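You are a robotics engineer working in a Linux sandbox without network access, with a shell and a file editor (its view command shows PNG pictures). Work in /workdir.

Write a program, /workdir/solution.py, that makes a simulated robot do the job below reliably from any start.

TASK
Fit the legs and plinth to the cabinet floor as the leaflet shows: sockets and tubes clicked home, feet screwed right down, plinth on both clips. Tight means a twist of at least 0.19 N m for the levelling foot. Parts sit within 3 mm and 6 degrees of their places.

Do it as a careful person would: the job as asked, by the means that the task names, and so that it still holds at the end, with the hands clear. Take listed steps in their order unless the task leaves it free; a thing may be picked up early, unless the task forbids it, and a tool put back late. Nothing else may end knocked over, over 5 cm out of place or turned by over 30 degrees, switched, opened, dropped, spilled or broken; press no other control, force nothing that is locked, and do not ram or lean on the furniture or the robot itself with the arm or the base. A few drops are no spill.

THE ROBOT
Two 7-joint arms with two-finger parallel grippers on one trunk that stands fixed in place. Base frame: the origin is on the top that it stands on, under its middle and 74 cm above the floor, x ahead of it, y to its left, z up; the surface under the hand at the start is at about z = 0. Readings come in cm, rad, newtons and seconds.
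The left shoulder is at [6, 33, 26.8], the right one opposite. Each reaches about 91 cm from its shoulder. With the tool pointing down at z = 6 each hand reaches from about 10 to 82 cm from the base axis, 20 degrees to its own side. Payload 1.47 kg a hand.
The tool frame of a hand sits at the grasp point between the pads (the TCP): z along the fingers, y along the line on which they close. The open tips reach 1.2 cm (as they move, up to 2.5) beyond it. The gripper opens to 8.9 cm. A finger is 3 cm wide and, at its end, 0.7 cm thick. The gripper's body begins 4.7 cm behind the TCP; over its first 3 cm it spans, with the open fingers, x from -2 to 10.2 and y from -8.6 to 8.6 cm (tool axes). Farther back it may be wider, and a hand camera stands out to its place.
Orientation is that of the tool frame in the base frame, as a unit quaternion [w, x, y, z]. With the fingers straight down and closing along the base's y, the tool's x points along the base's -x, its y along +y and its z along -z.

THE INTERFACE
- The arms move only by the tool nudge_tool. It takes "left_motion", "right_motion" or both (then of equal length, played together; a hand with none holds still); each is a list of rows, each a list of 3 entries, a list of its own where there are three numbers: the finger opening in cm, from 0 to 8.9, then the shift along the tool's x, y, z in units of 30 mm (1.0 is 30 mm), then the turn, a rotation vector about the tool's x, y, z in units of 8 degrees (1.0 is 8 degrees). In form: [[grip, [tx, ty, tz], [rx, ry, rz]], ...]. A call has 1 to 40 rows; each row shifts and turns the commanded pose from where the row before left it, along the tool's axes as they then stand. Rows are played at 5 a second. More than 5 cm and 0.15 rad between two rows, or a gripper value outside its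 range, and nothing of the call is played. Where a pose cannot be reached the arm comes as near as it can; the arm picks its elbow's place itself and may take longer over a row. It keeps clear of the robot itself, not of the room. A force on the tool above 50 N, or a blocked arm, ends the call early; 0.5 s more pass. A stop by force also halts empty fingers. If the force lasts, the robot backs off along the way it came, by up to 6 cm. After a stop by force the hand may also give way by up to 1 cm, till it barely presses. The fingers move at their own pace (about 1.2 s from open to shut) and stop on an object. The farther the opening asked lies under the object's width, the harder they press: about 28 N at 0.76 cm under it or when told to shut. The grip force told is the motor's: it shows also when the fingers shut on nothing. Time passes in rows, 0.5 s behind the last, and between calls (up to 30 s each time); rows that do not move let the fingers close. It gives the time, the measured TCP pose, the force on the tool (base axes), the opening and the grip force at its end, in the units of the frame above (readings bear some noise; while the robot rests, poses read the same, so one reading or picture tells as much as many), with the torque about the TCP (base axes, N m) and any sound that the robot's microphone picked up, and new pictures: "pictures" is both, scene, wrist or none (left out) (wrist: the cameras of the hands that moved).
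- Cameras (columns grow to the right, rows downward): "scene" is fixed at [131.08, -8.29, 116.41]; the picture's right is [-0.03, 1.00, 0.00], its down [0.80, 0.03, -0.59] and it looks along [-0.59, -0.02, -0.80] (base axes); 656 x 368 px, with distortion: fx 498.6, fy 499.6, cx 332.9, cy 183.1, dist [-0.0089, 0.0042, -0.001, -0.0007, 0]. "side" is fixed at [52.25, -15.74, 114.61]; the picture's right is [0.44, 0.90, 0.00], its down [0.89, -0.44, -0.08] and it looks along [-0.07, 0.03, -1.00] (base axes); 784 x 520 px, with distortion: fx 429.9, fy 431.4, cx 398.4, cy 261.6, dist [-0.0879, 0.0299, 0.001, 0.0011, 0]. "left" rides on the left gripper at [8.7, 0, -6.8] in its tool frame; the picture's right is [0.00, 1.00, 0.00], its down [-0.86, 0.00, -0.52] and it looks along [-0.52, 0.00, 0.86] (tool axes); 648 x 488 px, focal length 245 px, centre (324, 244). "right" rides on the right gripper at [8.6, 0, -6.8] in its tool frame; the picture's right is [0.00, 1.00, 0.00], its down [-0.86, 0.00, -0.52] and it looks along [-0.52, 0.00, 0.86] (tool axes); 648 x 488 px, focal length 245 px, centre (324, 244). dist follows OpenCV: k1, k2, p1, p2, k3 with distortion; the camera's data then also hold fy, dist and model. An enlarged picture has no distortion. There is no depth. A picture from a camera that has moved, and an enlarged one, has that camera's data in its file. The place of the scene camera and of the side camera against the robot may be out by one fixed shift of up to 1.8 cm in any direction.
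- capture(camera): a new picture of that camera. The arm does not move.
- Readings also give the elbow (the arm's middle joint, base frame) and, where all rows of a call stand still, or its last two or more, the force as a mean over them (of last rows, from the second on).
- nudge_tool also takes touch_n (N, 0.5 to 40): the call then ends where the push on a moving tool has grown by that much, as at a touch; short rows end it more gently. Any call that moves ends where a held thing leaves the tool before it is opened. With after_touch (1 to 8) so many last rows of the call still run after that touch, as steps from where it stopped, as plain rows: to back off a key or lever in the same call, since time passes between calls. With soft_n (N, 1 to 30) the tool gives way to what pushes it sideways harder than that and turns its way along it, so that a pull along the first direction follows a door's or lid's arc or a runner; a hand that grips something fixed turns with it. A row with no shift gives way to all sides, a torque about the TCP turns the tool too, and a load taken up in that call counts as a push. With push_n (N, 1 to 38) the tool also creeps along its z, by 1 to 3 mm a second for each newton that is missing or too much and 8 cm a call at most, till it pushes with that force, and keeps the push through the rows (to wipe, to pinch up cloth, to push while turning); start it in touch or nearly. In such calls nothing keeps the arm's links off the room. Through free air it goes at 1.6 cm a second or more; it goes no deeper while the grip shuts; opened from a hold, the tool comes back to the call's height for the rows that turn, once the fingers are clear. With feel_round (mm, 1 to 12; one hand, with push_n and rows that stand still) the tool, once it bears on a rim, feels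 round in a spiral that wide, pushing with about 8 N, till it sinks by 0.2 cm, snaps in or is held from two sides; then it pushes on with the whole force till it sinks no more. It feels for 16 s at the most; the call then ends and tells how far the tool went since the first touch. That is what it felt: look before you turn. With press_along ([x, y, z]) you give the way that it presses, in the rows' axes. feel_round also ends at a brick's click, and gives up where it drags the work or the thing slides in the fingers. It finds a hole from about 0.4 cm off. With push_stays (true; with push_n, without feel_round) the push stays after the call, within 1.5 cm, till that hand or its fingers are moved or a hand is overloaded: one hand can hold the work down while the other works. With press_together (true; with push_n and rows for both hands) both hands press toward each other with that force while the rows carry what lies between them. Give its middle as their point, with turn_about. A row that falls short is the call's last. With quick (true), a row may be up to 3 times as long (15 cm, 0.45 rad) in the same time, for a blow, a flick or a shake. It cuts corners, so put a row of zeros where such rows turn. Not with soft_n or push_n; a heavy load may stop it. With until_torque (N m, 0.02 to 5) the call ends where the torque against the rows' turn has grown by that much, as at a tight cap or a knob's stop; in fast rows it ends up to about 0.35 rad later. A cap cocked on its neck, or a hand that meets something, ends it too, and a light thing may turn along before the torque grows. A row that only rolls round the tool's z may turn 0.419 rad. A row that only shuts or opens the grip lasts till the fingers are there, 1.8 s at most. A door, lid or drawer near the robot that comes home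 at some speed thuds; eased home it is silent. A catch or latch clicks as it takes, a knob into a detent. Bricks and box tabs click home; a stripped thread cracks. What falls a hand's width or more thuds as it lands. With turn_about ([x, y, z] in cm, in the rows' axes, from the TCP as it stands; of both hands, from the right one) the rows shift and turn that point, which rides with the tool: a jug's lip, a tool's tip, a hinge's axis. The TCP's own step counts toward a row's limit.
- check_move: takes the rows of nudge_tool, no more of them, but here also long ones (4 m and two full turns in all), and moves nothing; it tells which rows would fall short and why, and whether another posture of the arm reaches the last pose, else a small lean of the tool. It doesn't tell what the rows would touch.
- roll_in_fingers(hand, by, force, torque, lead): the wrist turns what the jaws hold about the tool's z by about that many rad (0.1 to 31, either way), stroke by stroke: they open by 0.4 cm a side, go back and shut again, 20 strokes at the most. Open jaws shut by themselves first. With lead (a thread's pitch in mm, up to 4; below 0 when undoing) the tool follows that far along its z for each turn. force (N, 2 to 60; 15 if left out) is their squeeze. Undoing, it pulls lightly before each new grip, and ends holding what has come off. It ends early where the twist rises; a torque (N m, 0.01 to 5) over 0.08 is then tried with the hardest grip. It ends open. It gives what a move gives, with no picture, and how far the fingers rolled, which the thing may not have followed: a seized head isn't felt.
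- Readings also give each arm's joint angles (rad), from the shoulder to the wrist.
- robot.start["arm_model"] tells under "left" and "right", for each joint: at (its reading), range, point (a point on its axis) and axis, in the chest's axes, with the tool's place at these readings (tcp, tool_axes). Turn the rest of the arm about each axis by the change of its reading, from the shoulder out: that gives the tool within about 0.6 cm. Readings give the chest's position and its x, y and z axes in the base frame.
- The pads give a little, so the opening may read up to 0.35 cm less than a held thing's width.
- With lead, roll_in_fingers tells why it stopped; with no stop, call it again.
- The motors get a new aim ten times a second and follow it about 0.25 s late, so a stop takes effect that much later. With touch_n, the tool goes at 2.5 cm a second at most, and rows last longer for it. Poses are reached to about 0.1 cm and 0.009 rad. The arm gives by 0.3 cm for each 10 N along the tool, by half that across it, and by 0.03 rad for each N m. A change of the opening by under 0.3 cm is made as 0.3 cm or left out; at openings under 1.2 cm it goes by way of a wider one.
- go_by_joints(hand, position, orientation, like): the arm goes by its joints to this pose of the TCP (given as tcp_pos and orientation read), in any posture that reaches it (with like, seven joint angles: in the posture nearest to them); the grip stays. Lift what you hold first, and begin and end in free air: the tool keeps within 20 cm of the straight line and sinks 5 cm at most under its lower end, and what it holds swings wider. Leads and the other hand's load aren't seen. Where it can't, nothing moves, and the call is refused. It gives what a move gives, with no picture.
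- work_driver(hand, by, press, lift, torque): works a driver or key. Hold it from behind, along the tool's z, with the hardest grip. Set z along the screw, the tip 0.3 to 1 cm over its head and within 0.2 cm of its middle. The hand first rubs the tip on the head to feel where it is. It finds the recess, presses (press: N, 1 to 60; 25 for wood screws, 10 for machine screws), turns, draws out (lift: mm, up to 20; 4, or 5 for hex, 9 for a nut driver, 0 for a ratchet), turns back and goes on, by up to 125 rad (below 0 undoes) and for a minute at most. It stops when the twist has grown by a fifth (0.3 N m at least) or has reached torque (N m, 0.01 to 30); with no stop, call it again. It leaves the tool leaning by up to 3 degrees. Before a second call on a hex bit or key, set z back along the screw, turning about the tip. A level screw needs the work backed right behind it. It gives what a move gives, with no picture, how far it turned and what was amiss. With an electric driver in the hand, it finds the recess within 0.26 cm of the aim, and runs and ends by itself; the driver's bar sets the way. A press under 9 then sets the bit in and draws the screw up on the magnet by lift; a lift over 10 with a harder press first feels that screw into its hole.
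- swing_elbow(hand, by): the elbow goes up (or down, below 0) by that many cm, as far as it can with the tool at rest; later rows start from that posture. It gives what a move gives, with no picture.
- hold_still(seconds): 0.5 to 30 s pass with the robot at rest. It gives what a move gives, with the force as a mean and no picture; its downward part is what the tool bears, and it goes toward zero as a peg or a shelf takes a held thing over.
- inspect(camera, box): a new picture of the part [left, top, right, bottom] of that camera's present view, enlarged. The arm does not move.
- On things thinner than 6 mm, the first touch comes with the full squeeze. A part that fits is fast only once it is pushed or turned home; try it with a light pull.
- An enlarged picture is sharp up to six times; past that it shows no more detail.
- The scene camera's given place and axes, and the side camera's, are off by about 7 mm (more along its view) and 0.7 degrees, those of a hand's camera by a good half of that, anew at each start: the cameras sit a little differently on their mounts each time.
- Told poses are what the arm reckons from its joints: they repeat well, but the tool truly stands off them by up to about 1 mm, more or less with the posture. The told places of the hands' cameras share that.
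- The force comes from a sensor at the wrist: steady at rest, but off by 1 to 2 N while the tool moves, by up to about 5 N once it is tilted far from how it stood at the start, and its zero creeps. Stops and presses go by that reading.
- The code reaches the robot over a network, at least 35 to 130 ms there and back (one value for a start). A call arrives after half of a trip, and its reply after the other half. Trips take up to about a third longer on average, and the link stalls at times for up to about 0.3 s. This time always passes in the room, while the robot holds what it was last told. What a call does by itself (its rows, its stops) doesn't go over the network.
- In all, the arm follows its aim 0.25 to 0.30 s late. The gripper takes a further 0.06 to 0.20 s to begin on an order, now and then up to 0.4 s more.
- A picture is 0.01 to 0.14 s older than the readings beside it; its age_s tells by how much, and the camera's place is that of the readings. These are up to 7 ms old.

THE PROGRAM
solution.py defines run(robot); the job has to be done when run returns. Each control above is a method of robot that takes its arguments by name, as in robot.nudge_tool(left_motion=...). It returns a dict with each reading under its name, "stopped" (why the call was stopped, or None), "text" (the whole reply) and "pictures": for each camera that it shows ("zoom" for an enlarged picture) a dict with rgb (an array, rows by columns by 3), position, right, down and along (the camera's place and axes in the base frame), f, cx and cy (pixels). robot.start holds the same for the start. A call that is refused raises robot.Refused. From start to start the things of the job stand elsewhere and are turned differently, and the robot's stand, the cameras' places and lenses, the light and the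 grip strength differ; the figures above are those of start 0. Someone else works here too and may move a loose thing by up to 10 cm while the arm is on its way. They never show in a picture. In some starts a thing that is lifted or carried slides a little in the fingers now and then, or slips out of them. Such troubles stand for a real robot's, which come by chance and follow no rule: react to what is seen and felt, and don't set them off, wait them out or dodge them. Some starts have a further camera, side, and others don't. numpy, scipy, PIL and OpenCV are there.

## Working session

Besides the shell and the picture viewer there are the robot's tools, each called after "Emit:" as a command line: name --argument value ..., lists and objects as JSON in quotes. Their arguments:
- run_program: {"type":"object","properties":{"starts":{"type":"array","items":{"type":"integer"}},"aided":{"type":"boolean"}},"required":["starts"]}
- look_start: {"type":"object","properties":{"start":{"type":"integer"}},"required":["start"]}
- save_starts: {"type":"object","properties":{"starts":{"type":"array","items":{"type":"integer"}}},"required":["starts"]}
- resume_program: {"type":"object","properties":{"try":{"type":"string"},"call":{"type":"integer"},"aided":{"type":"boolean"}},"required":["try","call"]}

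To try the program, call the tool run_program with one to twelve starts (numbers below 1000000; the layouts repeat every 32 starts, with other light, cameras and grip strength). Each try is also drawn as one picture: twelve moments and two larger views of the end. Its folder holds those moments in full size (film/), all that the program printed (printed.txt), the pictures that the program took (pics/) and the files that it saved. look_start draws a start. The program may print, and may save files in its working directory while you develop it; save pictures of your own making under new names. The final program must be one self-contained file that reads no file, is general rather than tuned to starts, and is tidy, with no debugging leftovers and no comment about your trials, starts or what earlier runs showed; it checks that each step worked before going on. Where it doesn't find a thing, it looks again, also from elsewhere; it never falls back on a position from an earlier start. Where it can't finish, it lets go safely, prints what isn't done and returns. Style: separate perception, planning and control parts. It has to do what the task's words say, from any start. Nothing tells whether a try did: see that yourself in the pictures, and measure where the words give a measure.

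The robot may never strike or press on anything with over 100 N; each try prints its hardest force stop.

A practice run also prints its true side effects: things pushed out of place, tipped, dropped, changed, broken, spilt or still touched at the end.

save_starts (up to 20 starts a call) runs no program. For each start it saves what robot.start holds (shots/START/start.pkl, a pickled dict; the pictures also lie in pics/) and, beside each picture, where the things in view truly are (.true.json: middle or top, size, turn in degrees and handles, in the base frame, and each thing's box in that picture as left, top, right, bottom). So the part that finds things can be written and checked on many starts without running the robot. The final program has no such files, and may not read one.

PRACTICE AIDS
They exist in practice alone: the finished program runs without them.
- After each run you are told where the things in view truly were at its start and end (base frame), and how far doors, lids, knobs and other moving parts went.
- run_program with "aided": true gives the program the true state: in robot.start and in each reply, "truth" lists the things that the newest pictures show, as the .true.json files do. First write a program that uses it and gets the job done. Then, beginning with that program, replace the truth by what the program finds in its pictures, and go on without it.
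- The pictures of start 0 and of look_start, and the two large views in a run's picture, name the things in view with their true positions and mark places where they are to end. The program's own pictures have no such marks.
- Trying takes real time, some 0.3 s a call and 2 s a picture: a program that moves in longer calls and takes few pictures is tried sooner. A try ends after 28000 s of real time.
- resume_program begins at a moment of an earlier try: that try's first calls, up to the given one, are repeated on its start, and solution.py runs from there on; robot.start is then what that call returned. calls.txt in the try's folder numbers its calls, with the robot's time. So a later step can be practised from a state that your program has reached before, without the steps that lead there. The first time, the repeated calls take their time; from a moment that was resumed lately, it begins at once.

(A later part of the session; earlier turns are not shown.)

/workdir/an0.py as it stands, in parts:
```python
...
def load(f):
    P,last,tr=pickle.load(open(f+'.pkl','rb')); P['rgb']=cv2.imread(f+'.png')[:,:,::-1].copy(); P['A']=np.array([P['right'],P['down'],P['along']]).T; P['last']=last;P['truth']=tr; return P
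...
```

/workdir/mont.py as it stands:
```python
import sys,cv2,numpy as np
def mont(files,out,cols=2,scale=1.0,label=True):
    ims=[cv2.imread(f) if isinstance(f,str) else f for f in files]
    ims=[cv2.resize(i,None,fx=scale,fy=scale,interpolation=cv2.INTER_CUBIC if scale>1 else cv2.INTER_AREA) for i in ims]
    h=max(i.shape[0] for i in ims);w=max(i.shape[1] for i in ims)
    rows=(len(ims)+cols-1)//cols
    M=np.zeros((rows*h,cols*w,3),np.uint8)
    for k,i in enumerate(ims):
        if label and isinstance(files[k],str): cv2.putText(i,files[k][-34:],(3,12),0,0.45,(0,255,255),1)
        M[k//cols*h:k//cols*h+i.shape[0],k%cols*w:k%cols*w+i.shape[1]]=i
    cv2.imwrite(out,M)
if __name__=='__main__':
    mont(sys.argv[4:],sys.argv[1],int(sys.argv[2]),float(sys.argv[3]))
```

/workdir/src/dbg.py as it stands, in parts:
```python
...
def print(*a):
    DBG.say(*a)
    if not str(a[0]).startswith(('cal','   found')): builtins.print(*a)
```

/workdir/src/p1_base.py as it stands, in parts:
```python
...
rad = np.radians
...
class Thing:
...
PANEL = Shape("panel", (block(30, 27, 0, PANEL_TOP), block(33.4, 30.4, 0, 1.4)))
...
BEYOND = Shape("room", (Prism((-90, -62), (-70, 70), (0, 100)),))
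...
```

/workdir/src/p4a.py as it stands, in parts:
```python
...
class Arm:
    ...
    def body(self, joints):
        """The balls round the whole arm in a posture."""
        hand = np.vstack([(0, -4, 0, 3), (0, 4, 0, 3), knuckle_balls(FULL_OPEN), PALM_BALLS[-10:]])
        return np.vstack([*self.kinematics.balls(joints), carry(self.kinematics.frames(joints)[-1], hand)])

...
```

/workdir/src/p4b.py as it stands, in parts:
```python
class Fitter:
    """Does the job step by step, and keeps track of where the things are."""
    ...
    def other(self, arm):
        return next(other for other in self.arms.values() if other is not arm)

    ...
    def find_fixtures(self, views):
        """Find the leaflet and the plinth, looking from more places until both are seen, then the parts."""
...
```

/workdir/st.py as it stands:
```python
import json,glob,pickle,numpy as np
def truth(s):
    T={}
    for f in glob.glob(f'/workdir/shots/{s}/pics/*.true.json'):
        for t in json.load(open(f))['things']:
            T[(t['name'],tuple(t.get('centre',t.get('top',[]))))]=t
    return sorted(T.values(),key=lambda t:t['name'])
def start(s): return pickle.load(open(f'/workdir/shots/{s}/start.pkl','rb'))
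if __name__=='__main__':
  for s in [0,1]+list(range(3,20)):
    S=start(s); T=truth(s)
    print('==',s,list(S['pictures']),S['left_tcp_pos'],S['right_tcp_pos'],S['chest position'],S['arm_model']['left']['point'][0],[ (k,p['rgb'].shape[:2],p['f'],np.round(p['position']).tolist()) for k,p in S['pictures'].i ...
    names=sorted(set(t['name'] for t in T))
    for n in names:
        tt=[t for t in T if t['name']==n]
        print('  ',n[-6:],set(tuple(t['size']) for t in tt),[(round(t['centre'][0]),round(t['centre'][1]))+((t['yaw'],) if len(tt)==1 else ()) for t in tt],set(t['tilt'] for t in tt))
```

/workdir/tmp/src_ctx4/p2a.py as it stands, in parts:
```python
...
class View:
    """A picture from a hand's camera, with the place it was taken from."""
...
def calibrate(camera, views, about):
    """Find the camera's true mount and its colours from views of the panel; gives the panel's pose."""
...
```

```bash
cd /workdir && cat src/p3a.py src/p3b.py src/p4a.py src/dbg.py
```

```text
# ======================================================================================
# Planning
# ======================================================================================

class Kinematics:
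    """One arm: joints that turn about z and y by turns. Planned postures keep the elbow up."""

    def __init__(self, model, chest):
        points, axes = np.array(model["point"]) + chest, unit(np.array(model["axis"], float))
        self.low, self.high = np.array(model["range"]).T
        T, origins, signs = np.eye(4), [], []
        for point, axis, reading in zip(points, axes, model["at"]):
            origins.append(apply(T, point))
            signs.append(np.sign((T[:3, :3] @ axis).sum()))
            T = T @ pose(point) @ turn(axis, -reading) @ pose(-point)
        tool = T @ pose(np.array(model["tcp"]) + chest, np.array(model["tool_axes"]).T)
        self.signs, self.shoulder = np.array(signs), origins[1]
        self.upper_arm, self.forearm = origins[3] - origins[1], origins[5] - origins[3]
        self.hand, self.tool_turn = tool[:3, 3] - origins[5], turn(Z, heading(tool))

    def frames(self, joints):
        """The poses of the upper arm, the forearm, the wrist and the tool."""
        q = np.moveaxis(np.asarray(joints) * self.signs, -1, 0)
        upper = pose(self.shoulder) @ turn(Z, q[0]) @ turn(Y, q[1])
        fore = upper @ turn(Z, q[2]) @ pose(self.upper_arm) @ turn(Y, q[3])
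        wrist = fore @ pose(self.forearm) @ turn(Z, q[4]) @ turn(Y, q[5])
        return upper, fore, wrist, wrist @ pose(self.hand) @ turn(Z, q[6]) @ self.tool_turn

    def solve(self, tools, spare=0.15):
        """Joint angles for a stack of tool poses, and which of them leave the joints `spare` rad of travel."""
        a, b = np.linalg.norm(self.upper_arm), np.linalg.norm(self.forearm)
        bend_a, bend_b = (np.arctan2(v[0], v[2]) for v in (self.upper_arm, self.forearm))
        wanted = tools @ self.tool_turn.T
        wrist = tools[:, :3, 3] - self.hand[2] * tools[:, :3, 2] - self.shoulder
        for _ in range(14):
            out, span = np.hypot(wrist[:, 0], wrist[:, 1]), np.linalg.norm(wrist, axis=1)
            elbow = np.arccos(np.clip((span ** 2 - a * a - b * b) / (2 * a * b), -1, 1))
            q1 = np.arctan2(wrist[:, 1], wrist[:, 0])
            q2 = np.arctan2(out, wrist[:, 2]) - np.arctan2(b * np.sin(elbow), a + b * np.cos(elbow)) - bend_a
            q4 = elbow + bend_a - bend_b
            fore = turn(Z, q1) @ turn(Y, q2 + q4)
            rest = np.swapaxes(fore, 1, 2) @ wanted
            q5, q6 = np.arctan2(rest[:, 1, 2], rest[:, 0, 2]), lean(rest)
            miss = tools[:, :3, 3] - self.shoulder - apply(fore @ turn(Z, q5) @ turn(Y, q6), self.hand) - wrist
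            wrist = wrist + 0.8 * miss
        q7 = np.arctan2(rest[:, 2, 1], -rest[:, 2, 0])
        joints = np.column_stack([q1, q2, 0 * q1, q4, q5, q6, q7]) * self.signs
        within = np.all((joints > self.low + spare) & (joints < self.high - spare), axis=1)
        return joints, within & (np.linalg.norm(miss, axis=1) < 0.1) & (np.minimum(elbow, q6) > 0.17 + spare)

    def balls(self, joints):
        """The balls round the upper arm, the forearm and the wrist."""
        return [carry(T, b) for T, b in zip(self.frames(joints), (UPPER_ARM_BALLS, FOREARM_BALLS, WRIST_BALLS))]


PLENTY = 1.5        # clearances above this are not told apart
ARMS_APART = 8.2    # the robot keeps its arms this far from each other


def clearance(balls, things):
    """The least gap between sets of balls (..., n, 4) and the things or the table, which counts fourfold."""
    flat = balls.reshape(-1, 4)
    gaps = np.minimum(4 * (flat[:, 2] - flat[:, 3]), PLENTY)
    for thing in things:
        offset = flat[:, :3] - thing.centre
        near = np.flatnonzero(np.einsum("ij,ij->i", offset, offset) < (thing.shape.reach + PLENTY + flat[:, 3]) ** 2)
        if len(near):
            gaps[near] = np.minimum(gaps[near], thing.depth(flat[near, :3]) - flat[near, 3])
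    return gaps.reshape(balls.shape[:-1]).min(axis=-1)


def ball_gap(a, b):
    apart = np.linalg.norm(a[..., :, None, :3] - b[..., None, :, :3], axis=-1)
    return (apart - a[..., :, None, 3] - b[..., None, :, 3]).min(axis=(-1, -2))


class Space:
    """The room that one arm has among the given things and the other arm; `barred` postures are no goals."""

    def __init__(self, kinematics, things, other_arm, barred=()):
        self.kinematics, self.things, self.other_arm, self.barred = kinematics, things, other_arm, barred

    def room_at(self, joints, hand, tools=None):
        """The clearance of the arm and of the balls `hand` (in the tool frame) in these postures."""
        upper, fore, wrist = self.kinematics.balls(joints)
        tools = self.kinematics.frames(joints)[-1] if tools is None else tools
        room = clearance(np.concatenate([upper, fore, wrist, carry(tools, hand)], axis=1), self.things)
        bulk = np.concatenate([wrist, carry(tools, hand[::-4])], axis=1)
        apart = ball_gap(np.concatenate([upper, fore, bulk], axis=1), self.other_arm) - ARMS_APART
        return np.minimum.reduce([room, apart, ball_gap(bulk, upper)])

    def check(self, tools, hand):
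        """Joint angles and clearance for tool poses of any array shape; out of reach is -PLENTY."""
        flat = tools.reshape(-1, 4, 4)
        joints, reachable = self.kinematics.solve(flat)
        room = np.full(len(flat), -PLENTY)
        if reachable.any():
            room[reachable] = self.room_at(joints[reachable], hand, flat[reachable])
        for posture in self.barred:
            room[np.all(np.abs(joints - posture) < (0.15,) * 6 + (0.8,), axis=1)] = -PLENTY
        return joints.reshape(tools.shape[:-2] + (7,)), room.reshape(tools.shape[:-2])

    def swing_is_clear(self, start, goal, hand, margin):
        """Whether the arm can go straight by its joints; near its ends it may be as tight as they are."""
        count = int(np.abs(goal - start).max() / 0.05) + 8
        path = np.linspace(start, goal, count)
        room = self.room_at(path, hand)
        tools = self.kinematics.frames(path)[-1]
        corners, heights = apply(tools, 5 * np.eye(3)), (carry(tools, hand) @ (0, 0, 1, -1)).min(axis=1)
        gone = [np.linalg.norm(corners - corners[end], axis=2).max(axis=1) for end in (0, -1)]
        needed = np.minimum(room[0] + 0.12 * gone[0], room[-1] + 0.12 * gone[1]) - 0.15
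        return np.all(room >= np.minimum(needed, margin)) and heights.min() > min(heights[0], heights[-1], 6) - 0.5

    def stopovers(self, start, goal, hand, margin):
        """Clear postures that a way between two others may pass: above them, and out over the table."""
        ends = np.array([start, goal])
        tools = self.kinematics.frames(ends)[-1]
        lifted = raised(tools[:, None], np.array([4, 8, 13, 19, 26]))
        drawn_back = tools[:, None] @ pose(np.outer([-6, -14], Z))
        spots = grid([32, 42], np.sign(self.kinematics.shoulder[1]) * np.array([0, 20]), [30])
        outward = pose(spots, tools[:, None, :3, :3])
        postures, reachable = self.kinematics.solve(np.hstack([lifted, drawn_back, outward]).reshape(-1, 4, 4))
        folded = np.vstack([ends - (0, back, 0, 0, 0, 0, 0) for back in (0.25, 0.5)])
        postures = np.vstack([postures[reachable], folded[folded[:, 1] > -1.3]])
        return postures[self.room_at(postures, hand) > min(margin, self.room_at(ends, hand).min())]

    def route(self, start, goal, hand):
        """Postures to pass on the shortest clear way from start to goal, or None."""
        if self.swing_is_clear(start, goal, hand, 1.2):
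            return [goal]
        for margin in (1.2, 0.5, 0.1):
            nodes = np.vstack([start, goal, self.stopovers(start, goal, hand, margin)])
            steps = np.abs(nodes[:, None] - nodes)
            lengths = 0.5 + steps.max(axis=2) + 0.2 * steps.sum(axis=2)
            clear = lru_cache(maxsize=None)(lambda a, b: self.swing_is_clear(nodes[a], nodes[b], hand, margin))
            while (onward := dijkstra(lengths, indices=1, return_predecessors=True)[1])[0] >= 0:
                way = [0]
                while way[-1] != 1 and clear(way[-1], onward[way[-1]]):
                    way.append(onward[way[-1]])
                if way[-1] == 1:
                    return list(nodes[way[1:]])
                lengths[way[-1], onward[way[-1]]] = lengths[onward[way[-1]], way[-1]] = 0
        return None


def viewpoints(space, camera, joints, target, count, span, aside=0):
    """Up to `count` postures from which the camera sees the target from well spread directions.

    With `aside`, the camera looks that many degrees to the left and right of the target by turns.
    """
    choices = np.arange(0, 360, 20), [12, 20, 28], [0, -40, 40, -80, 80, 180], np.unique([-aside, aside])
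    around, slant, roll, pan = (rad(angles).ravel() for angles in np.meshgrid(*choices))
    eyes = (pose(target) @ turn(Z, around) @ turn(Y, slant) @ pose(span * Z) @ turn(Z, roll - np.pi / 2)
            @ turn(Y, pan) @ turn(X, np.pi - rad(10)))
    postures, room = space.check(eyes @ inverse(camera), hand_balls(FULL_OPEN))
    merit = np.where(room > 1.2, -0.05 * np.abs(roll), -np.inf)
    chosen, sights = [], eyes[:, :3, 3] / span
    spread = 0.3 * slant - 0.05 * np.abs(postures - joints).max(axis=1)
    while len(chosen) < count and np.isfinite(merit).any():
        chosen.append(np.argmax(merit + spread + np.sign(pan) * (-1) ** (len(chosen) // 2)))
        merit[chosen[-1]] = -np.inf
        spread = np.linalg.norm(sights[:, None] - sights[chosen], axis=2).min(axis=1)
    tours = [postures[list(order)] for order in itertools.permutations(chosen)]
    return list(min(tours, key=lambda t: np.abs(np.diff(np.vstack([joints, t]), axis=0)).max(axis=1, initial=0).sum()))


def nearest_posture(space, joints, tools, hand):
    """Of these tool poses, the index and posture of a clear one that takes little movement."""
    postures, room = space.check(np.stack([tools, raised(tools, -2.0)]), hand)
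    effort = np.abs(postures[0] - joints).sum(axis=1) - 4 * room[0] + 10 * np.maximum(np.abs(postures[0, :, 6]) - 2.4, 0)
    effort[(room[0] < 0.1) | (room[1] <= -PLENTY)] = np.inf
    if not np.isfinite(effort).any():
        raise Setback("there is no room for the hand")
    return effort.argmin(), postures[0, effort.argmin()]


BACK_OFF = 5.0              # from the grasp up to where the hand looks at the part
STEEPEST = rad(62)          # the most that the tool leans from pointing down


@dataclass
class Transfer:
    """How a thing is taken and where it is put."""
    merit: float
    hand: str
    grasp: np.ndarray       # the tool's pose in the thing's frame
    width: float
    opening: float
    target: np.ndarray


def tilt(tools):
    return np.pi - lean(tools)


def backed_off(tools, length=BACK_OFF):
    """Tool poses drawn back along the steepest way that lies in the plane of the fingers."""
    closing = tools[..., :3, 1]
    return pose(length * unit(Z - closing[..., 2:] * closing)) @ tools


def look_alikes(shape, poses, step=15):
    """These poses of a shape and those, turned about its axis, that serve as well."""
    spins = turn(Z, rad(np.arange(0, 360, 360 / shape.symmetry if shape.symmetry else step)))
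    return (np.reshape(poses, (-1, 1, 4, 4)) @ spins).reshape(-1, 4, 4)


def nearest_alike(thing, target):
    """The pose that serves as the target and takes the least turning of the thing."""
    alikes = look_alikes(thing.shape, target, step=0.5)
    return alikes[np.argmax(np.einsum("nij,ij->n", alikes[:, :3, :3], thing.pose[:3, :3]))]


@lru_cache(maxsize=None)
def grasps_of(shape, hold):
    """The width of a pinch, the tool poses in the shape's frame that make it and touch nothing else,
    and for each how much of the pads' width has hold of the thing (0 to 1)."""
    number, height, depth = hold
    piece = shape.pieces[number]
    width = 2 * piece.half[1]
    spin, pitch, _ = rad(grid(np.arange(0, 360, 10 if piece.round else 180), np.arange(-180, 180, 7.5), [0])).T
    root = piece.centre * (1, 1, 0)     # a piece off the axis is taken from outside, with the pads' edges
    grasps = (pose(root + height * Z) @ turn(Z, spin) @ DOWN @ turn(Y, pitch)
              @ pose([0.8 * root.any(), 0, depth - tip_reach(width)]))
    balls = carry(grasps, hand_balls(width))
    gaps = [other.depth(balls[..., :3]) - balls[..., 3] + 0.2 * (other is piece) for other in shape.pieces]
    axis = apply(inverse(grasps), root + np.outer(spaced(*piece.z, 0.05), Z))
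    pinched = np.mean((np.abs(axis[..., 0]) < 1.5) & (axis[..., 2] < tip_reach(width) - 0.1), axis=1)
    firmness = np.minimum(pinched * max(piece.half[2] / 1.5, 1), 1)
    from_outside = grasps[:, :3, 0] @ root >= 0.5 * np.linalg.norm(root)
    good = (np.min(gaps, axis=(0, 2)) > 0.15) & (firmness > 0.3) & from_outside
    return width, grasps[good], firmness[good]


def room_to_take(space, tools, width):
    """For each tool pose: the posture, the clearance on the way in, and the opening that gives it."""
    joints, room = space.check(np.stack([tools, backed_off(tools)]), PALM_BALLS)
    room, opening = room.min(axis=0), np.zeros(len(tools))
    good = np.flatnonzero(room > 0)
    if len(good):
        way_in, slacks = np.stack([tools[good], backed_off(tools[good], 3.5)]), np.array([1.0, 0.5, 0.25])
        rooms = [np.minimum(clearance(carry(way_in, hand_balls(width + 2 * slack)), space.things).min(axis=0), slack)
                 for slack in slacks]
        shut = clearance(carry(tools[good], hand_balls(width)), [])
        room[good] = np.minimum.reduce([room[good], np.max(rooms, axis=0), shut])
        opening[good] = width + 2 * slacks[np.argmax(rooms, axis=0)]
    return joints[0], room, opening


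def room_to_put(space, tools, width, stroke):
    """For each tool pose: the posture, and the clearance on the way down by `stroke` and out again."""
    joints, room = space.check(raised(tools[:, None], np.array([0, stroke / 2, stroke])), hand_balls(width + 0.8))
    return joints[:, 0], room.min(axis=1)


def worth(room):
    return np.where(room > 0.12, np.minimum(room, 0.45) + 0.2 * np.minimum(room, 1), -np.inf)


def plan_put(space, joints, held, width, targets, stroke):
    """Of the target poses for a thing in the hand, the one that is easiest to put it in, or None."""
    tools = targets @ inverse(held)
    ends, room = room_to_put(space, tools, width, stroke)
    merits = worth(room + 0.1) - 0.2 * tilt(tools) - 0.1 * np.abs(ends - joints).max(axis=1)
    return targets[merits.argmax()] if np.isfinite(merits.max()) else None


def plan_transfer(spaces, thing, targets, stroke, holds=None):
    """The best way for either hand to bring the thing to one of the target poses, or None."""
    shape, best, ideal = thing.shape, Transfer(-1e9, *[None] * 5), 1.5 * worth(PLENTY)
    start = thing.pose
    for hold, (hand, space) in itertools.product(holds or shape.holds, spaces.items()):
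        width, grasps, firmness = grasps_of(shape, hold)
        tilts = np.arccos(np.clip(-grasps[:, :3, 2] @ targets[:, 2, :3].T, -1, 1))
        put_costs = np.where(tilts < STEEPEST, 0.12 * (tilts + tilts ** 2), np.inf)
        put_costs += 0.1 * np.maximum(grasps[:, :3, 0] @ targets[:, 2, :3].T, 0)    # a camera on top sees less
        costs = 0.3 * (1 - firmness) + 0.15 * tilt(start @ grasps) ** 2 + 0.3 * np.abs(grasps[:, :3, 1] @ start[2, :3])
        bounds = np.where(tilt(start @ grasps) < STEEPEST, ideal - costs - put_costs.min(axis=1), -np.inf)
        for batch in np.array_split(np.argsort(-bounds), 16):
            batch = batch[bounds[batch] > best.merit + 0.04]
            if not len(batch):
                break
            postures, rooms, openings = room_to_take(space, start @ grasps[batch], width)
            hopes = bounds[batch] - worth(PLENTY) + worth(rooms)
            for n in np.argsort(-hopes)[:8]:
                allowed = np.flatnonzero(np.isfinite(put_costs[batch[n]]))
                if hopes[n] > best.merit + 0.02:
                    ends, room = room_to_put(space, targets[allowed] @ grasps[batch[n]], width, stroke)
                    merits = (worth(rooms[n]) + 0.5 * worth(room) - costs[batch[n]] - put_costs[batch[n], allowed]
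                              - 0.01 * np.abs(ends - postures[n]).sum(axis=1))
                    if merits.max() > best.merit:
                        best = Transfer(merits.max(), hand, grasps[batch[n]], width, openings[n],
                                        targets[allowed[merits.argmax()]])
                        best.dbg = (hold, "%.2f %.2f" % (rooms[n], room[merits.argmax()]))  #DBG
    return best if best.hand else None


def free_spots(panel, things, near):
    """A few places, on the panel or beside it, where a part can be set down: roomy ones near a point first."""
    beside = [grid([-24, -28, 24, 28], np.arange(-6, 25, 3), [0]), grid(np.arange(-21, 22, 3), [23, 27], [0])]
    spots = apply(panel, np.vstack([grid([0], [-1.5], [PANEL_TOP]), *beside]))
    room = np.min([thing.depth(spots + 2.5 * Z) for thing in things if thing.shape is not PANEL], axis=0)
    merit = np.where(room > 6.5, np.minimum(room, 11) - 0.08 * np.linalg.norm(spots - near, axis=1), -np.inf)
    chosen = []
    while len(chosen) < 4 and np.isfinite(merit).any():
        chosen.append(spots[merit.argmax()])
        merit[np.linalg.norm(spots - chosen[-1], axis=1) < 12] = -np.inf
    return chosen


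def resting_poses(shape, rest, spot):
    """For each of twelve headings, the poses in which a shape can lie at a spot with this lean."""
    return pose(spot) @ turn(Z, rad(np.arange(0, 360, 30)))[:, None] @ look_alikes(shape, shape.lying(rest), 10)


def plan_staging(spaces, thing, spots, serves):
    """A transfer that sets the thing down in the open, upright if possible, in a pose that `serves`; or None."""
    for rest, spot in itertools.product(thing.shape.rests, spots):
        headings = list(resting_poses(thing.shape, rest, spot))
        if not rest:
            headings = [np.array(headings)[:, 0]]
        while headings and (transfer := plan_transfer(spaces, thing, np.vstack(headings), BACK_OFF)):
            if serves(Thing(thing.shape, transfer.target)):
                return transfer
            headings = [poses for poses in headings if not np.isclose(poses, transfer.target).all(axis=(1, 2)).any()]
    return None


# ======================================================================================
# Control
# ======================================================================================

STILL = [0.0, 0.0, 0.0]
PARKING = {"left": pose([28, 52, 36]) @ turn(Z, rad(220)) @ DOWN, "right": pose([38, -42, 38]) @ turn(Z, rad(165)) @ DOWN}


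class Arm:
    """One arm with its gripper and camera. `readings` is shared with the other arm."""

    def __init__(self, robot, hand, readings):
        self.robot, self.hand, self.readings = robot, hand, readings
        self.kinematics = Kinematics(readings["arm_model"][hand], np.array(readings["chest position"]))
        self.parked = self.kinematics.solve(PARKING[hand][None])[0][0]
        self.first_view = View(readings["pictures"][hand], None, self.gap, None)
        self.camera = Camera(inverse(self.tool) @ self.first_view.told)
        self.asked_gap, self.clicks = FULL_OPEN, 0
        self.barred = []        # postures that the arm could not get to
        self.load, self.held, self.width = None, None, 0.0     # the thing held, its pose in the tool frame, its width

    @property
    def tool(self):
        quaternion = np.roll(self.readings[f"{self.hand}_orientation"], -1)
        return pose(self.readings[f"{self.hand}_tcp_pos"], Rotation.from_quat(quaternion).as_matrix())

    @property
    def joints(self):
        return np.array(self.readings[f"{self.hand}_joint angles"])

    @property
    def gap(self):
        return round(float(np.clip(self.readings[f"{self.hand}_finger_gap"], 0, FULL_OPEN)), 1)

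    def outline(self):
        """The balls round the hand and what it holds, in the tool frame."""
        load = [as_balls(apply(self.held, self.load.shape.skin))] if self.load else []
        return np.vstack(load + [hand_balls(self.gap)])

    def body(self, joints):
        """The balls round the whole arm in a posture."""
        hand = np.vstack([(0, -4, 0, 3), (0, 4, 0, 3), knuckle_balls(FULL_OPEN), PALM_BALLS[-10:]])
        return np.vstack([*self.kinematics.balls(joints), carry(self.kinematics.frames(joints)[-1], hand)])

    def call(self, control, **arguments):
        try:
            reply = getattr(self.robot, control)(**arguments)
        except self.robot.Refused as refusal:
            DBG.say('   > REFUSED', control, refusal)  #DBG
            raise Refusal(f"the robot refused {control}: {refusal}") from refusal
        self.readings.update(reply)
        self.clicks += reply["text"].count("snap")
        DBG.call(self, control, arguments, reply)  #DBG
        if self.load:
            self.load.pose = self.tool @ self.held
            if self.gap < self.width - 0.55:
                name, self.load = self.load.shape.name, None
                raise Setback(f"the {name} has left the fingers")
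        return reply

    def play(self, rows, **options):
        return self.call("nudge_tool", **{f"{self.hand}_motion": rows}, **options)

    def is_at(self, goal, within):
        return distance(self.tool, goal) < within and np.linalg.norm(rotation_between(self.tool, goal)) < within / 5

    def rows_to(self, goal, step):
        """Rows of at most `step` cm that lead straight to a tool pose."""
        shift, spin = apply(inverse(self.tool), goal[:3, 3]), rotation_between(self.tool, goal)
        count = min(int(max(np.linalg.norm(shift) / step, np.linalg.norm(spin) / 0.1)) + 1, 40)
        return [[self.asked_gap, (Rotation.from_rotvec(-spin * n / count).apply(shift) / count / 3).tolist(),
                 (np.degrees(spin) / count / 8).tolist()] for n in range(count)]

    def move(self, goal, step=2.0, touch=None):
        """Go straight to a tool pose. With `touch`, stop at that force and tell whether it was met."""
        for _ in range(3):
            stopped = self.play(self.rows_to(goal, step), **({"touch_n": touch} if touch else {}))["stopped"]
            if "left the tool" in (stopped or "") and not self.load:    # only the fingertips came off a rim
                stopped = None
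            if stopped and touch:
                return True
            if self.is_at(goal, 0.6):
                return False
            if stopped:
                break
        raise Setback(f"the {self.hand} hand fell short of its goal ({stopped or 'out of reach'})")

    def settle(self, goal):
        """Go straight to a tool pose, and correct what the arm falls short of it."""
        for _ in range(3):
            if not self.is_at(goal, 0.04):
                self.move(goal)

    def swing(self, joints, splits=3):
        """Go to a posture by the joints; a swing that is too wide for the robot is made in halves."""
        goal = self.kinematics.frames(joints)[-1]
        try:
            reply = self.call("go_by_joints", hand=self.hand, position=goal[:3, 3].tolist(), like=joints.tolist(),
                              orientation=np.roll(Rotation.from_matrix(goal[:3, :3]).as_quat(), 1).tolist())
        except Refusal:
            if not splits:
                raise
            self.swing((self.joints + joints) / 2, splits - 1)
            return self.swing(joints, splits - 1)
        if not self.is_at(goal, 1.0):
            self.wait(1.0)
            raise Setback(f"the {self.hand} arm stopped on its way ({reply['stopped']})")

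    def wait(self, seconds):
        self.call("hold_still", seconds=seconds)

    def set_gap(self, gap):
        gap = float(min(gap, FULL_OPEN))
        if abs(gap - self.asked_gap) > 0.05:
            detour = [gap + (0.7 if gap < 5 else -0.7)] if abs(gap - self.asked_gap) < 0.35 else []
            self.asked_gap = gap
            self.play([[opening, STILL, STILL] for opening in detour + [gap]])

    def grasp(self, thing, held, width):
        self.set_gap(max(width - 1.0, 0) if width > 2.5 else 0)
        if not -0.5 < self.gap - width < 0.25:
            raise Setback(f"the fingers shut to {self.gap} cm on the {thing.shape.name}")
        self.load, self.held, self.width = thing, held, width

    def release(self):
        self.load = None
        self.set_gap(self.width + 0.8)

    def push(self, force, **options):
        """Push straight down with this force; gives the robot's report."""
        down = (-self.tool[2, :3]).tolist()
        return self.play([[self.asked_gap, STILL, STILL]] * 12, push_n=force, press_along=down, **options)["text"]

    def roll(self, angle, **options):
        count = int(abs(angle) / 0.4) + 1
        return self.play([[self.asked_gap, STILL, [0.0, 0.0, float(np.degrees(angle)) / count / 8]]] * count, **options)

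    def look(self, other, points=None):
        """A view from the hand's camera, enlarged round the points if some are given."""
        if points is None:
            picture = self.call("capture", camera=self.hand)["pictures"][self.hand]
        else:
            lens, local = self.first_view, apply(inverse(self.tool @ self.camera.told @ self.camera.error), points)
            pixels = local[:, :2] / np.maximum(local[:, 2:], 1) * lens.focal + lens.middle
            box = np.r_[np.clip(pixels.min(axis=0) - 25, 0, lens.size - 60), np.clip(pixels.max(axis=0) + 25, 60, lens.size)]
            picture = self.call("inspect", camera=self.hand, box=box.astype(int).tolist())["pictures"]["zoom"]
        arms = np.vstack([other.body(other.joints), self.kinematics.balls(self.joints)[0]])
        return DBG.view(View(picture, self.camera, self.gap, arms), self, picture)  #DBG
        return View(picture, self.camera, self.gap, arms)


import pickle, os, sys, time, builtins
class Debug:
    def __init__(s): s.n=0; s.views=[]; s.fits=[]; s.t=0; s.truth=None; s.f=None; s.notes=[]; s.tiles=[]
    def say(s,*a):
        if s.f is None: s.f=open('dbg.txt','w')
        builtins.print('%d t%.0f'%(s.n,s.t),*a,file=s.f,flush=True)
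    def call(s,arm,control,k,r):
        s.n+=1; s.t=r.get('t',s.t)
        if r.get('truth'): s.truth=r['truth']
        if control in('capture','inspect'): return
        ex=[l for l in r['text'].split('\n') if not l.startswith(('left_','right_','left j','right j','t:','chest','stopped','stops so far'))]
        if ex or (r['stopped'] and not('touch_n' in k and 'as much as was asked' in r['stopped'])): s.say('   >',control,(r['stopped'] or '').split('; the commanded')[0].split('hand): ')[-1][:200],' | '.join(ex)[:300])
        if control=='go_by_joints' and np.abs(arm.joints-k['like']).max()>.35: s.say('   > DEV',np.round(k['like'],2),arm.joints)
    def view(s,v,arm,P):
        v.index=len(s.views); s.views.append(dict(P={k:x for k,x in P.items() if k!='rgb'},jpg=cv2.imencode('.jpg',P['rgb'],[cv2.IMWRITE_JPEG_QUALITY,97,cv2.IMWRITE_JPEG_SAMPLING_FACTOR,cv2.IMWRITE_JPEG_SAMPLING_FACTOR_444])[1],hand=arm.hand,gap=v.gap,arms=v.arms,tool=arm.tool,joints=arm.joints,truth=s.truth,call=s.n)); return v
    def pack(s,T): return [(t.shape.name,t.pose.copy()) for t in T]
    def near(s,t):
        c=[x for x in s.truth or [] if t.shape.name in x['name'].replace('plinth clip','clip') and 'centre' in x]
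        if not c: return ''
        x=min(c,key=lambda x:np.linalg.norm(x['centre']-t.centre)); return 'true%s tilt %s'%((x['centre']-t.centre).round(2),x['tilt'])
    def fit(s,tag,v,a,b,share,others,tool=None,quiet=False):
        R=np.eye(3) if tool is None else tool[:3,:3]
        s.fits.append(dict(tag=tag,view=v.index,a=s.pack([a])[0],b=s.pack([b])[0],share=share,others=s.pack(others)))
        quiet or s.say(' ',tag,'#%d'%(len(s.fits)-1),'%.2f'%share,((b.centre-a.centre)@R).round(2),np.degrees(a.pose[:3,:3]@rotation_between(a.pose,b.pose)@R).round(1),s.near(b))
    def world(s,F): s.say('world',len(F.loose()),'missing',[m.name for m in F.missing],'views',len(s.views))
    def state(s,F):
        return dict(things=s.pack(F.things),panels=F.panels,studied=[i for i,t in enumerate(F.things) if t in F.studied],missing=[m.name for m in F.missing],placed={(k[0].name,k[1]):F.things.index(t) for k,t in F.placed.items()},to_do=[(a.name,b) for a,b in F.to_do],cams={h:vars(a.camera) for h,a in F.arms.items()},gaps={h:a.asked_gap for h,a in F.arms.items()})
    def checkpoint(s,F):
        s.say('CHECKPOINT',F.to_do[0][0].name); s.__dict__.setdefault('cps',{})[s.n]=pickle.loads(pickle.dumps(s.state(F)))
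    def prepare(s,robot,r):
        if r['t']>5: r['pictures']={h:robot.capture(camera=h)['pictures'][h] for h in HANDS}
    def resume(s,F):
        if F.arms['left'].readings['t']<5: return
        d,n=open('/workdir/tmp/resume.txt').read().split(); st=pickle.load(open('/workdir/runs/%s/dbg.pkl'%d,'rb'))['cps'][int(n)]; s.n=int(n)+2
        s.restore(F,st); F.survey=lambda:None
    def restore(s,F,st):
        SH={x.name:x for x in globals().values() if isinstance(x,Shape)}
        F.things=[Thing(SH[a],b) for a,b in st['things']]; F.panels=st['panels']; F.studied=[F.things[i] for i in st.get('studied',[])]; F.missing=[SH[m] for m in st['missing']]
        F.placed={(SH[k[0]],k[1]):F.things[i] for k,i in st['placed'].items()}; F.to_do=[(SH[a],b) for a,b in st['to_do']]
        for h,a in F.arms.items(): vars(a.camera).update(st['cams'][h]); a.asked_gap=st['gaps'][h]
    def end(s,F):
        s.say('END'); pickle.dump(dict(views=s.views,fits=s.fits,cps=s.__dict__.get('cps',{}),end=s.state(F)),open('dbg.pkl','wb'))
DBG=Debug()
def print(*a):
    DBG.say(*a)
    if not str(a[0]).startswith(('cal','   found')): builtins.print(*a)
```

```bash
cd /workdir && ls runs/024_start12 runs/024_start12/pics | head -20; tail -5 runs/024_start12/calls.txt | cut -c1-200; cat runs/024_start12/printed.txt | tail; cat runs/024_start12/dbg.txt | tail -5 | cut -c1-200; cat dev.py; cat tmp/pl2.py; free -g
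```

```text
runs/024_start12:
calls.txt
dbg.txt
film
film.png
pics
printed.txt
solution.py

runs/024_start12/pics:
000_left.json
000_left.png
000_right.json
000_right.png
000_scene.json
000_scene.png
000_side.json
000_side.png
007_right.json
007_right.png
53 69.7 s capture
54 72.7 s go_by_joints
55 72.8 s capture
56 74.8 s go_by_joints
57 75.0 s capture
17 t24 cal 8 [-0.087  0.258 -0.077] [-0.09  0.1   0.11] 0.0133
33 t44 cal 11 [-0.137  0.263 -0.049] [-0.07  0.16  0.14] 0.0197
48 t63 cal 8 [-0.17   0.002 -0.249] [ 0.21 -0.57  0.22] 0.0107
57 t75 cal 10 [-0.139 -0.01  -0.242] [ 0.2  -0.61  0.2 ] 0.0124
import pickle,sys,time,glob,json,numpy as np,cv2
sys.path.insert(0,"/workdir")
from mont import mont
import st
for f in sorted(glob.glob('/workdir/src/p[1-4]*.py')): exec(compile(open(f).read(),f,'exec'))
np.set_printoptions(precision=2,suppress=True,linewidth=170)
def toolof(r,h): return pose(r[h+'_tcp_pos'],Rotation.from_quat(np.roll(r[h+'_orientation'],-1)).as_matrix())
def campose(P): return pose(P['position'],np.array([P['right'],P['down'],P['along']]).T)
def survey_log(s):
    S=st.start(s); K={h:Kinematics(S['arm_model'][h],np.array(S['chest position'])) for h in HANDS}
    cams={h:Camera(inverse(toolof(S,h))@campose(S['pictures'][h])) for h in HANDS}
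    V=[]
    for h,tag,P,r in pickle.load(open(f'/workdir/runs/008_start{s}/log.pkl','rb')):
        o=HANDS[1-HANDS.index(h)]
        arms=np.vstack([*K[o].balls(r[o+'_joint angles']),carry(toolof(r,o),hand_balls(8.9)),K[h].balls(r[h+'_joint angles'])[0]])
        v=View(P,cams[h],r[h+'_finger_gap'],arms); v.hand,v.tag,v.r=h,tag,r; V.append(v)
    return cams,V,K
def calibrated(s):
    cams,V,K=survey_log(s); P={}
    for h in HANDS: P[h]=calibrate(cams[h],[v for v in V if v.hand==h],rad(135))
    return cams,V,K,P
NAMES={'leg socket':SOCKET,'leg tube':TUBE,'plinth clip':CLIP,'levelling foot':FOOT,'plinth board':PLINTH,'cabinet floor panel':PANEL}
def oldview(f,h):
    P,last,tr=pickle.load(open('/workdir/runs/'+f+'.pkl','rb')); P['rgb']=cv2.imread('/workdir/runs/'+f+'.png')[:,:,::-1].copy()
    c=np.load('/workdir/tmp/cal0_%s.npy'%h[0]); cam=Camera(inverse(toolof(last,h))@campose(P),pose(c[:3],Rotation.from_rotvec(c[3:6]).as_matrix()),np.array([205,208,215.]))
    v=View(P,cam,last[h+'_finger_gap'],np.zeros((0,4))); v.truth,v.r=tr,last; return v
def draw(v,things,crop=None,size=500,others=(),mask=True):
    im=v.rgb[:,:,::-1].copy(); im=255*(im/255)**.7
    if mask: im[...,2]+=40*(1-v.open_sight)
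    o,k=np.zeros(2),1.
    if crop is not None:
        uv=v.project(apply(crop.pose,crop.shape.vertices))[0]; c=(uv.min(0)+uv.max(0))/2; w=np.ptp(uv,axis=0).max()*1.3; k=size/w; o=c-w/2
        im=cv2.warpAffine(im,np.array([[k,0,-k*o[0]],[0,k,-k*o[1]]]),(size,size),flags=cv2.INTER_CUBIC)
    im=np.clip(im,0,255).astype(np.uint8)
    for t in things:
        p=visible_edges(t,v,[x for x in others if x is not t])[0]
        if len(p):
            for u in (v.project(p)[0]-o)*k: cv2.circle(im,tuple(np.round(u*16).astype(int).tolist()),16 if crop is not None else 0,(0,255,255),-1,cv2.LINE_AA if crop is not None else 8,4)
    return im
def true_thing(t):
    sh=NAMES[t['name']]; c=t['centre']
    if sh is TUBE and t['tilt']>45: return Thing(sh,pose([c[0],c[1],0])@turn(Z,rad(t['yaw']+90))@sh.lying(90))
    return Thing(sh,pose([c[0],c[1],t['foot_top_z'][0]])@turn(Z,rad(t['yaw']))@sh.lying(0))
def truths(T): return [true_thing(t) for t in T if t['name'] in NAMES]
def centred(v,T,sh): return min([t for t in T if t.shape is sh],key=lambda t:np.linalg.norm(v.project(t.centre)[0]-v.size/2))
import io,contextlib,re
def run_truth(d):
    return None
SH={x.name:x for x in list(globals().values()) if isinstance(x,Shape)}
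class Log:
    def __init__(s,d):
        s.d=pickle.load(open(glob.glob(f'/workdir/runs/{d}/dbg.pkl')[0],'rb')); s.cams={h:Camera(**{k:c[k] for k in('told','error','white')}) for h,c in s.d['end']['cams'].items()}; s.fits=s.d['fits']; s.name=d
    def view(s,i):
        e=s.d['views'][i]; v=View(dict(e['P'],rgb=cv2.imdecode(e['jpg'],1)),s.cams[e['hand']],e['gap'],e['arms']); v.tool,v.truth,v.hand,v.call=e['tool'],e['truth'],e['hand'],e['call']; return v
    def fit(s,i):
        f=s.fits[i]; U=lambda p:Thing(SH[p[0]],p[1]); return s.view(f['view']),U(f['a']),U(f['b']),[U(o) for o in f['others']]
    def tile(s,i,size=400,full=False):
        v,a,b,O=s.fit(i); im=draw(v,[b],None if full else b,size,[o for o in O if o.shape in SEATS]); cv2.putText(im,'%s #%d %s %.2f'%(s.name[-7:],i,s.fits[i]['tag'],s.fits[i]['share']),(3,14),0,.5,(0,0,255),1); return im
exec(open('/workdir/dev.py').read())
d=sys.argv[1]; L=Log(d)
class R: start=st.start(int(d.split('start')[1])%32)
exec(open('src/dbg.py').read()); F=Fitter(R); P=builtins.print
DBG.restore(F,L.d['cps'][int(sys.argv[2])]); step=F.next_step(); shape,station=step; seat=SEATS[shape]
targets=look_alikes(shape,F.place_of(shape,station,'right',seat.rest))
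for t in F.loose([shape]):
    tr=plan_transfer(F.spaces(t),t,targets,seat.stroke)
    if not tr:
        sp=F.spaces(t); tr=plan_staging(sp,t,free_spots(F.panels['right'],F.without(t),t.centre),lambda there: plan_transfer(sp,there,targets,seat.stroke)); P('stage')
    P(t.centre, tr and (tr.hand,tr.dbg,np.degrees(tilt(t.pose@tr.grasp)),F.arms[tr.hand].kinematics.solve((t.pose@tr.grasp)[None])[0]))
               total        used        free      shared  buff/cache   available
Mem:               3           0           3           0           0           3
Swap:              0           0           0
```

```bash
cd /workdir && ls runs/024_start12/pics | grep png | tr '\n' ' '; cat runs/024_start12/pics/007_right.json; cat > tmp/s12.py <<'E'
exec(open('/workdir/dev.py').read())
import resource,faulthandler; faulthandler.enable()
d='runs/024_start12/pics/'
class R: start=st.start(12)
exec(open('src/dbg.py').read()); F=Fitter(R); P=builtins.print; print=P
views={'left':[],'right':[]}; hand='right'
for f in sorted(glob.glob(d+'*.png')):
    n,c=f[len(d):-4].split('_')
    if n=='000': continue
    if c!='zoom': hand=c
    J=json.load(open(f[:-4]+'.json')); J['rgb']=cv2.imread(f)[:,:,::-1].copy()
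    a=F.arms[hand]; o=F.other(a)
    views[hand].append(View(J,a.camera,8.9,o.body(o.parked)))
views['right']=views['right'][1:]
for h in ('right','left'):
    F.panels[h]=calibrate(F.arms[h].camera,views[h],rad(135))
panel=F.panels['right']; F.things += [Thing(PANEL, panel), Thing(BEYOND, panel)]
t=time.time()
F.find_fixtures([v for v in views['right']+views['left'] if v.is_wide])
P(time.time()-t,resource.getrusage(resource.RUSAGE_SELF).ru_maxrss/1e3,'MB',[m.name for m in F.missing])
E
timeout 500 python3 tmp/s12.py
```

```text
000_left.png 000_right.png 000_scene.png 000_side.png 007_right.png 009_right.png 010_zoom.png 013_right.png 014_zoom.png 016_right.png 017_zoom.png 020_right.png 021_zoom.png 023_right.png 026_right.png 028_right.png 031_right.png 033_right.png 036_right.png 038_right.png 040_right.png 044_left.png 045_zoom.png 048_left.png 049_zoom.png 054_left.png 055_zoom.png 057_left.png 058_zoom.png 060_left.png 064_left.png 066_left.png 069_left.png {"position": [41.1, -9.79, 49.18], "right": [-0.7675, 0.6411, 0.0047], "down": [0.6253, 0.7471, 0.2253], "along": [0.1409, 0.1758, -0.9743], "f": 245.3, "cx": 324.0, "cy": 244.0, "age_s": 0.044}cal 11 [-0.14  0.26 -0.05] [-0.07  0.16  0.14] 0.0197
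cal 10 [-0.14 -0.01 -0.24] [ 0.2  -0.61  0.2 ] 0.0124
   found socket [24.1  8.6  2. ] 0 0.68
   found tube [62.4 -8.   1.5] 90 0.64
   found socket [4.2 9.  2.1] 0 0.66
   found socket [10.1 -2.2  2.1] 0 0.65
   found tube [ 58.1 -19.7   5.2] 0 0.67
34.27540397644043 453.88 MB []
```

```bash
cd /workdir; for d in runs/024_*; do grep -n -B4 -A3 "has left the fingers" $d/dbg.txt | grep -v -E "found steady|CHECK" | cut -c1-210 | sed "s/^[0-9]*[-:]/${d#runs/024_start} /"; done
```

```text
10 274 t459 take clip [35.5 27.7  1.7] right ((0, 1.3, 0.55), '1.00 0.22') [0. 0.]
10 278 t466   pre #34 0.82 [ 0.11 -0.1  -0.  ] [ 0.   0.  -0.1] 
10 282 t474    > nudge_tool the held thing left the tool 
10 282 t474 Trying again: the clip has left the fingers.
10 294 t493 world 7 missing [] views 72
10 294 t493 take clip [35.2 27.6  1.7] right ((0, 1.3, 0.55), '1.00 0.22') [0. 0.]
10 298 t508   pre #35 0.85 [ 0.11 -0.07  0.  ] [0. 0. 0.] 
15 343 t572 take clip [24.3 36.   1.7] left ((0, 1.3, 0.55), '1.00 0.27') [15. 15.]
15 347 t580   pre #43 0.84 [0.05 0.02 0.  ] [0.  0.  0.3] 
15 352 t589    > go_by_joints the held thing left the tool 
15 352 t589    > DEV [0.73 0.08 0.   2.06 0.27 1.12 1.04] [ 0.086 -0.276  0.007  2.602  0.147  1.019  0.529]
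15 352 t589 Trying again: the clip has left the fingers.
15 353 t592    > go_by_joints  heard: thud, thud
15 363 t604 world 5 missing ['clip'] views 95
15 369 t616   meas #44 0.25 [ 1.18 -0.26  0.  ] [  0.    0.  -29.8] 
17 119 t168 take socket [8.4 9.7 2. ] left ((0, 3.5, 0.9), '1.00 1.50') [15. 15.]
17 123 t176   pre #9 0.69 [ 0.13 -0.03  0.  ] [0. 0. 1.] 
17 128 t186    > go_by_joints the held thing left the tool 
17 128 t186 Trying again: the socket has left the fingers.
17 139 t201    found socket [15.6  0.2  2.4] 100 0.64
17 139 t201 world 13 missing [] views 47
17 139 t201 take socket [14.  20.9  2. ] left ((0, 3.5, 0.9), '1.00 1.39') [23. 22.]
17 -
17 301 t505   held #33 0.78 [0. 0. 0.] [0. 0. 0.] 
17 305 t513 take tube [ 64.4 -26.6   1.5] right ((0, 4.4, 0.6), '1.00 0.33') [30. 60.]
17 309 t521   pre #34 0.83 [-0.13  0.11  0.  ] [-0.   0.   0.1] 
17 313 t528    > nudge_tool the held thing left the tool 
17 313 t528 Trying again: the tube has left the fingers.
17 324 t542 world 8 missing [] views 84
17 330 t554  ends [ 65. -28.   2.] [[0.85, 0.91], [0.77, 0.91], [0.83, 0.84]]
17 330 t554 take tube [ 64.9 -28.2   1.5] right ((0, 4.4, 0.3), '0.65 0.48') [31. 60.]
19 272 t433 take clip [31.5 13.   1.7] right ((0, 1.3, 0.55), '1.00 0.22') [0. 0.]
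19 276 t440   pre #36 0.83 [ 0.07 -0.    0.  ] [0.  0.  0.4] 
19 281 t448    > go_by_joints the held thing left the tool heard: thud
19 281 t448 Trying again: the clip has left the fingers.
19 293 t464 world 7 missing [] views 73
19 293 t464 Trying again: no clip can be taken where it lies.
19 307 t485    found clip [12.6 23.5  3.5] 0 0.44
9 211 t353 take tube [75.9 -9.5  1.5] right ((0, 6, 0.6), '1.00 1.50') [30. 60.]
9 214 t360   pre #24 0.83 [ 0.08 -0.05  0.  ] [-0.   0.  -0.3] 
9 218 t367    > nudge_tool the held thing left the tool 
9 218 t367 Trying again: the tube has left the fingers.
9 229 t385 world 9 missing [] views 65
9 238 t402  ends [ 76. -10.   2.] [[0.71, 0.96], [0.72, 0.83], [0.7, 0.86]]
9 238 t402  ends [ 83. -16.   2.] [[0.87, 0.68], [0.96, 0.9], [0.94, 0.83]]
```

```bash
cd /workdir && cat tmp/pl.py; cat ed.py; cat lg.sh; cat show.py; python3 -c "
import st
for t in st.truth(7): print({k:v for k,v in t.items() if k in ('name','centre','yaw','tilt','size')})" | cut -c1-150 | grep -v -E "socket|tube|foot"
```

```text
exec(open('dev.py').read())
FLIP=pose(2*TUBE.centre)@turn(X,np.pi)
for s in map(int,sys.argv[1:]):
    flip=s>=100; s%=100
    S=st.start(s); K={h:Kinematics(S['arm_model'][h],np.array(S['chest position'])) for h in HANDS}
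    T=[t for t in truths(st.truth(s)) if t.shape is not PANEL]; b=[t for t in T if t.shape is PLINTH][0]
    P=pose([b.centre[0]-28.85,b.centre[1]+29.1,0])@turn(Z,rad(135)); b.pose=P@pose([-40,.18,.4])@turn(Z,-np.pi/2)
    for t in T:
        if t.shape is TUBE and lean(t.pose)>1 and not flip: t.pose=t.pose@FLIP
    T=[t for t in T if t.shape is not SOCKET]+[Thing(SOCKET,P@pose([*x,.9])) for x in STATIONS]
    T+=[Thing(PANEL,P),Thing(RACK,raised(b.pose,-.4)),Thing(BEYOND,P),Thing(MAST,pose()),Thing(COLUMN,pose([6,-33,0])),Thing(COLUMN,pose([6,33,0])),Thing(LEAFLET,P@pose([-22,41,0])@LEAFLET.lying(-30))]
    ob={h:np.vstack([*K[h].balls(K[h].solve(PARKING[h][None])[0][0]),carry(PARKING[h],PALM_BALLS[-9:])]) for h in HANDS}
    def spaces(t): return {h:Space(K[h],[x for x in T if x is not t],ob[HANDS[1-HANDS.index(h)]]) for h in HANDS[::-1]}
    out=[];t0=time.time()
    def say(t,p,tag=''): 
        a,c=np.degrees(tilt(t.pose@p.grasp)),np.degrees(tilt(p.target@p.grasp))
        out.append(tag+p.hand[0].upper()+'(%d/%d d%.1f r%s)'%(a+.5,c+.5,p.dbg[0][2],p.dbg[1][:4]))
    loose=[t for t in T if t.shape is TUBE]
    for st_ in sorted(STATIONS,key=lambda x:-x[0]):
        if not loose: break
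        tg=look_alikes(TUBE,P@pose([*st_,2.5]))
        pl=[(plan_transfer(spaces(t),t,tg,5.5),t) for t in loose]
        pl=[p for p in pl if p[0]]
        if pl: p,t=max(pl,key=lambda p:p[0].merit); say(t,p)
        else:
            for t in loose:
                p=plan_staging(spaces(t),t,free_spots(P,[x for x in T if x is not t],t.centre),lambda n:plan_transfer(spaces(t),n,tg,5.5))
                if p: break
            if p: say(t,p,'STAGE%s%d'%(apply(inverse(P),apply(p.target,TUBE.centre))[:2].round().astype(int).tolist(),np.degrees(lean(p.target))+.5)); t.pose=p.target; say(t,plan_transfer(spaces(t),t,tg,5.5),'>')
            else: out.append('FAIL %d,%d'%tuple(t.centre[:2]))
        t.pose=tg[0]; loose.remove(t)
    print(s,*out,'%.0fs'%(time.time()-t0),flush=True)
def sub(f,*pairs):
    p='/workdir/src/'+f+'.py'; s=open(p).read()
    for a,b in zip(pairs[::2],pairs[1::2]):
        assert s.count(a)==1,(f,s.count(a),a); s=s.replace(a,b)
    open(p,'w').write(s)
def between(f,a,b,new):
    p='/workdir/src/'+f+'.py'; s=open(p).read(); assert s.count(a)==1,(f,s.count(a),a); i=s.index(a); j=s.index(b,i+1) if b else len(s)
    open(p,'w').write(s[:i]+new+s[j:])
#!/bin/bash
# lg.sh run from-pattern [width]
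awk -v p="$2" '$0~p{f=1} f' /workdir/runs/$1/dbg.txt | sed 's/|\? *stops so far.* N//' | grep -v '> [a-z_]* *$' | grep -v 'nudge_tool the held thing left the tool *$\|nudge_tool  heard: snap\|  in [0-9]\|as much as was asked *$' | sed 's/  */ /g; s/\[ /[/g; s/ \]/]/g' | cut -c1-${3:-170}
exec(open('/workdir/dev.py').read())
# show.py cols size run:1,2,f3,v7 ...
ims=[]; size=int(sys.argv[2])
for a in sys.argv[3:]:
    d,l=a.split(':'); L=Log(d)
    for i in l.split(','):
        im=draw(L.view(int(i[1:])),[],mask=False) if i[0]=='v' else L.tile(int(i.lstrip('f')),size,i[0]=='f'); k=size/max(im.shape); ims.append(cv2.resize(im,None,fx=k,fy=k,interpolation=cv2.INTER_AREA))
mont(ims,'/workdir/tmp/m.png',int(sys.argv[1]),1)
{'name': 'cabinet floor panel', 'centre': [47.5, -4.1, 0.9], 'size': [30.0, 27.0, 1.8], 'yaw': 135.0, 'tilt': 0}
{'name': 'plinth board', 'centre': [76.3, -33.2, 7.5], 'size': [29.8, 3.5, 14.2], 'yaw': 45.0, 'tilt': 0}
{'name': 'plinth clip', 'centre': [38.2, 24.0, 1.9], 'size': [4.0, 6.8, 3.8], 'yaw': -165.0, 'tilt': 0}
{'name': 'plinth clip', 'centre': [17.0, 36.4, 1.9], 'size': [4.0, 6.8, 3.8], 'yaw': -147.0, 'tilt': 0}
```

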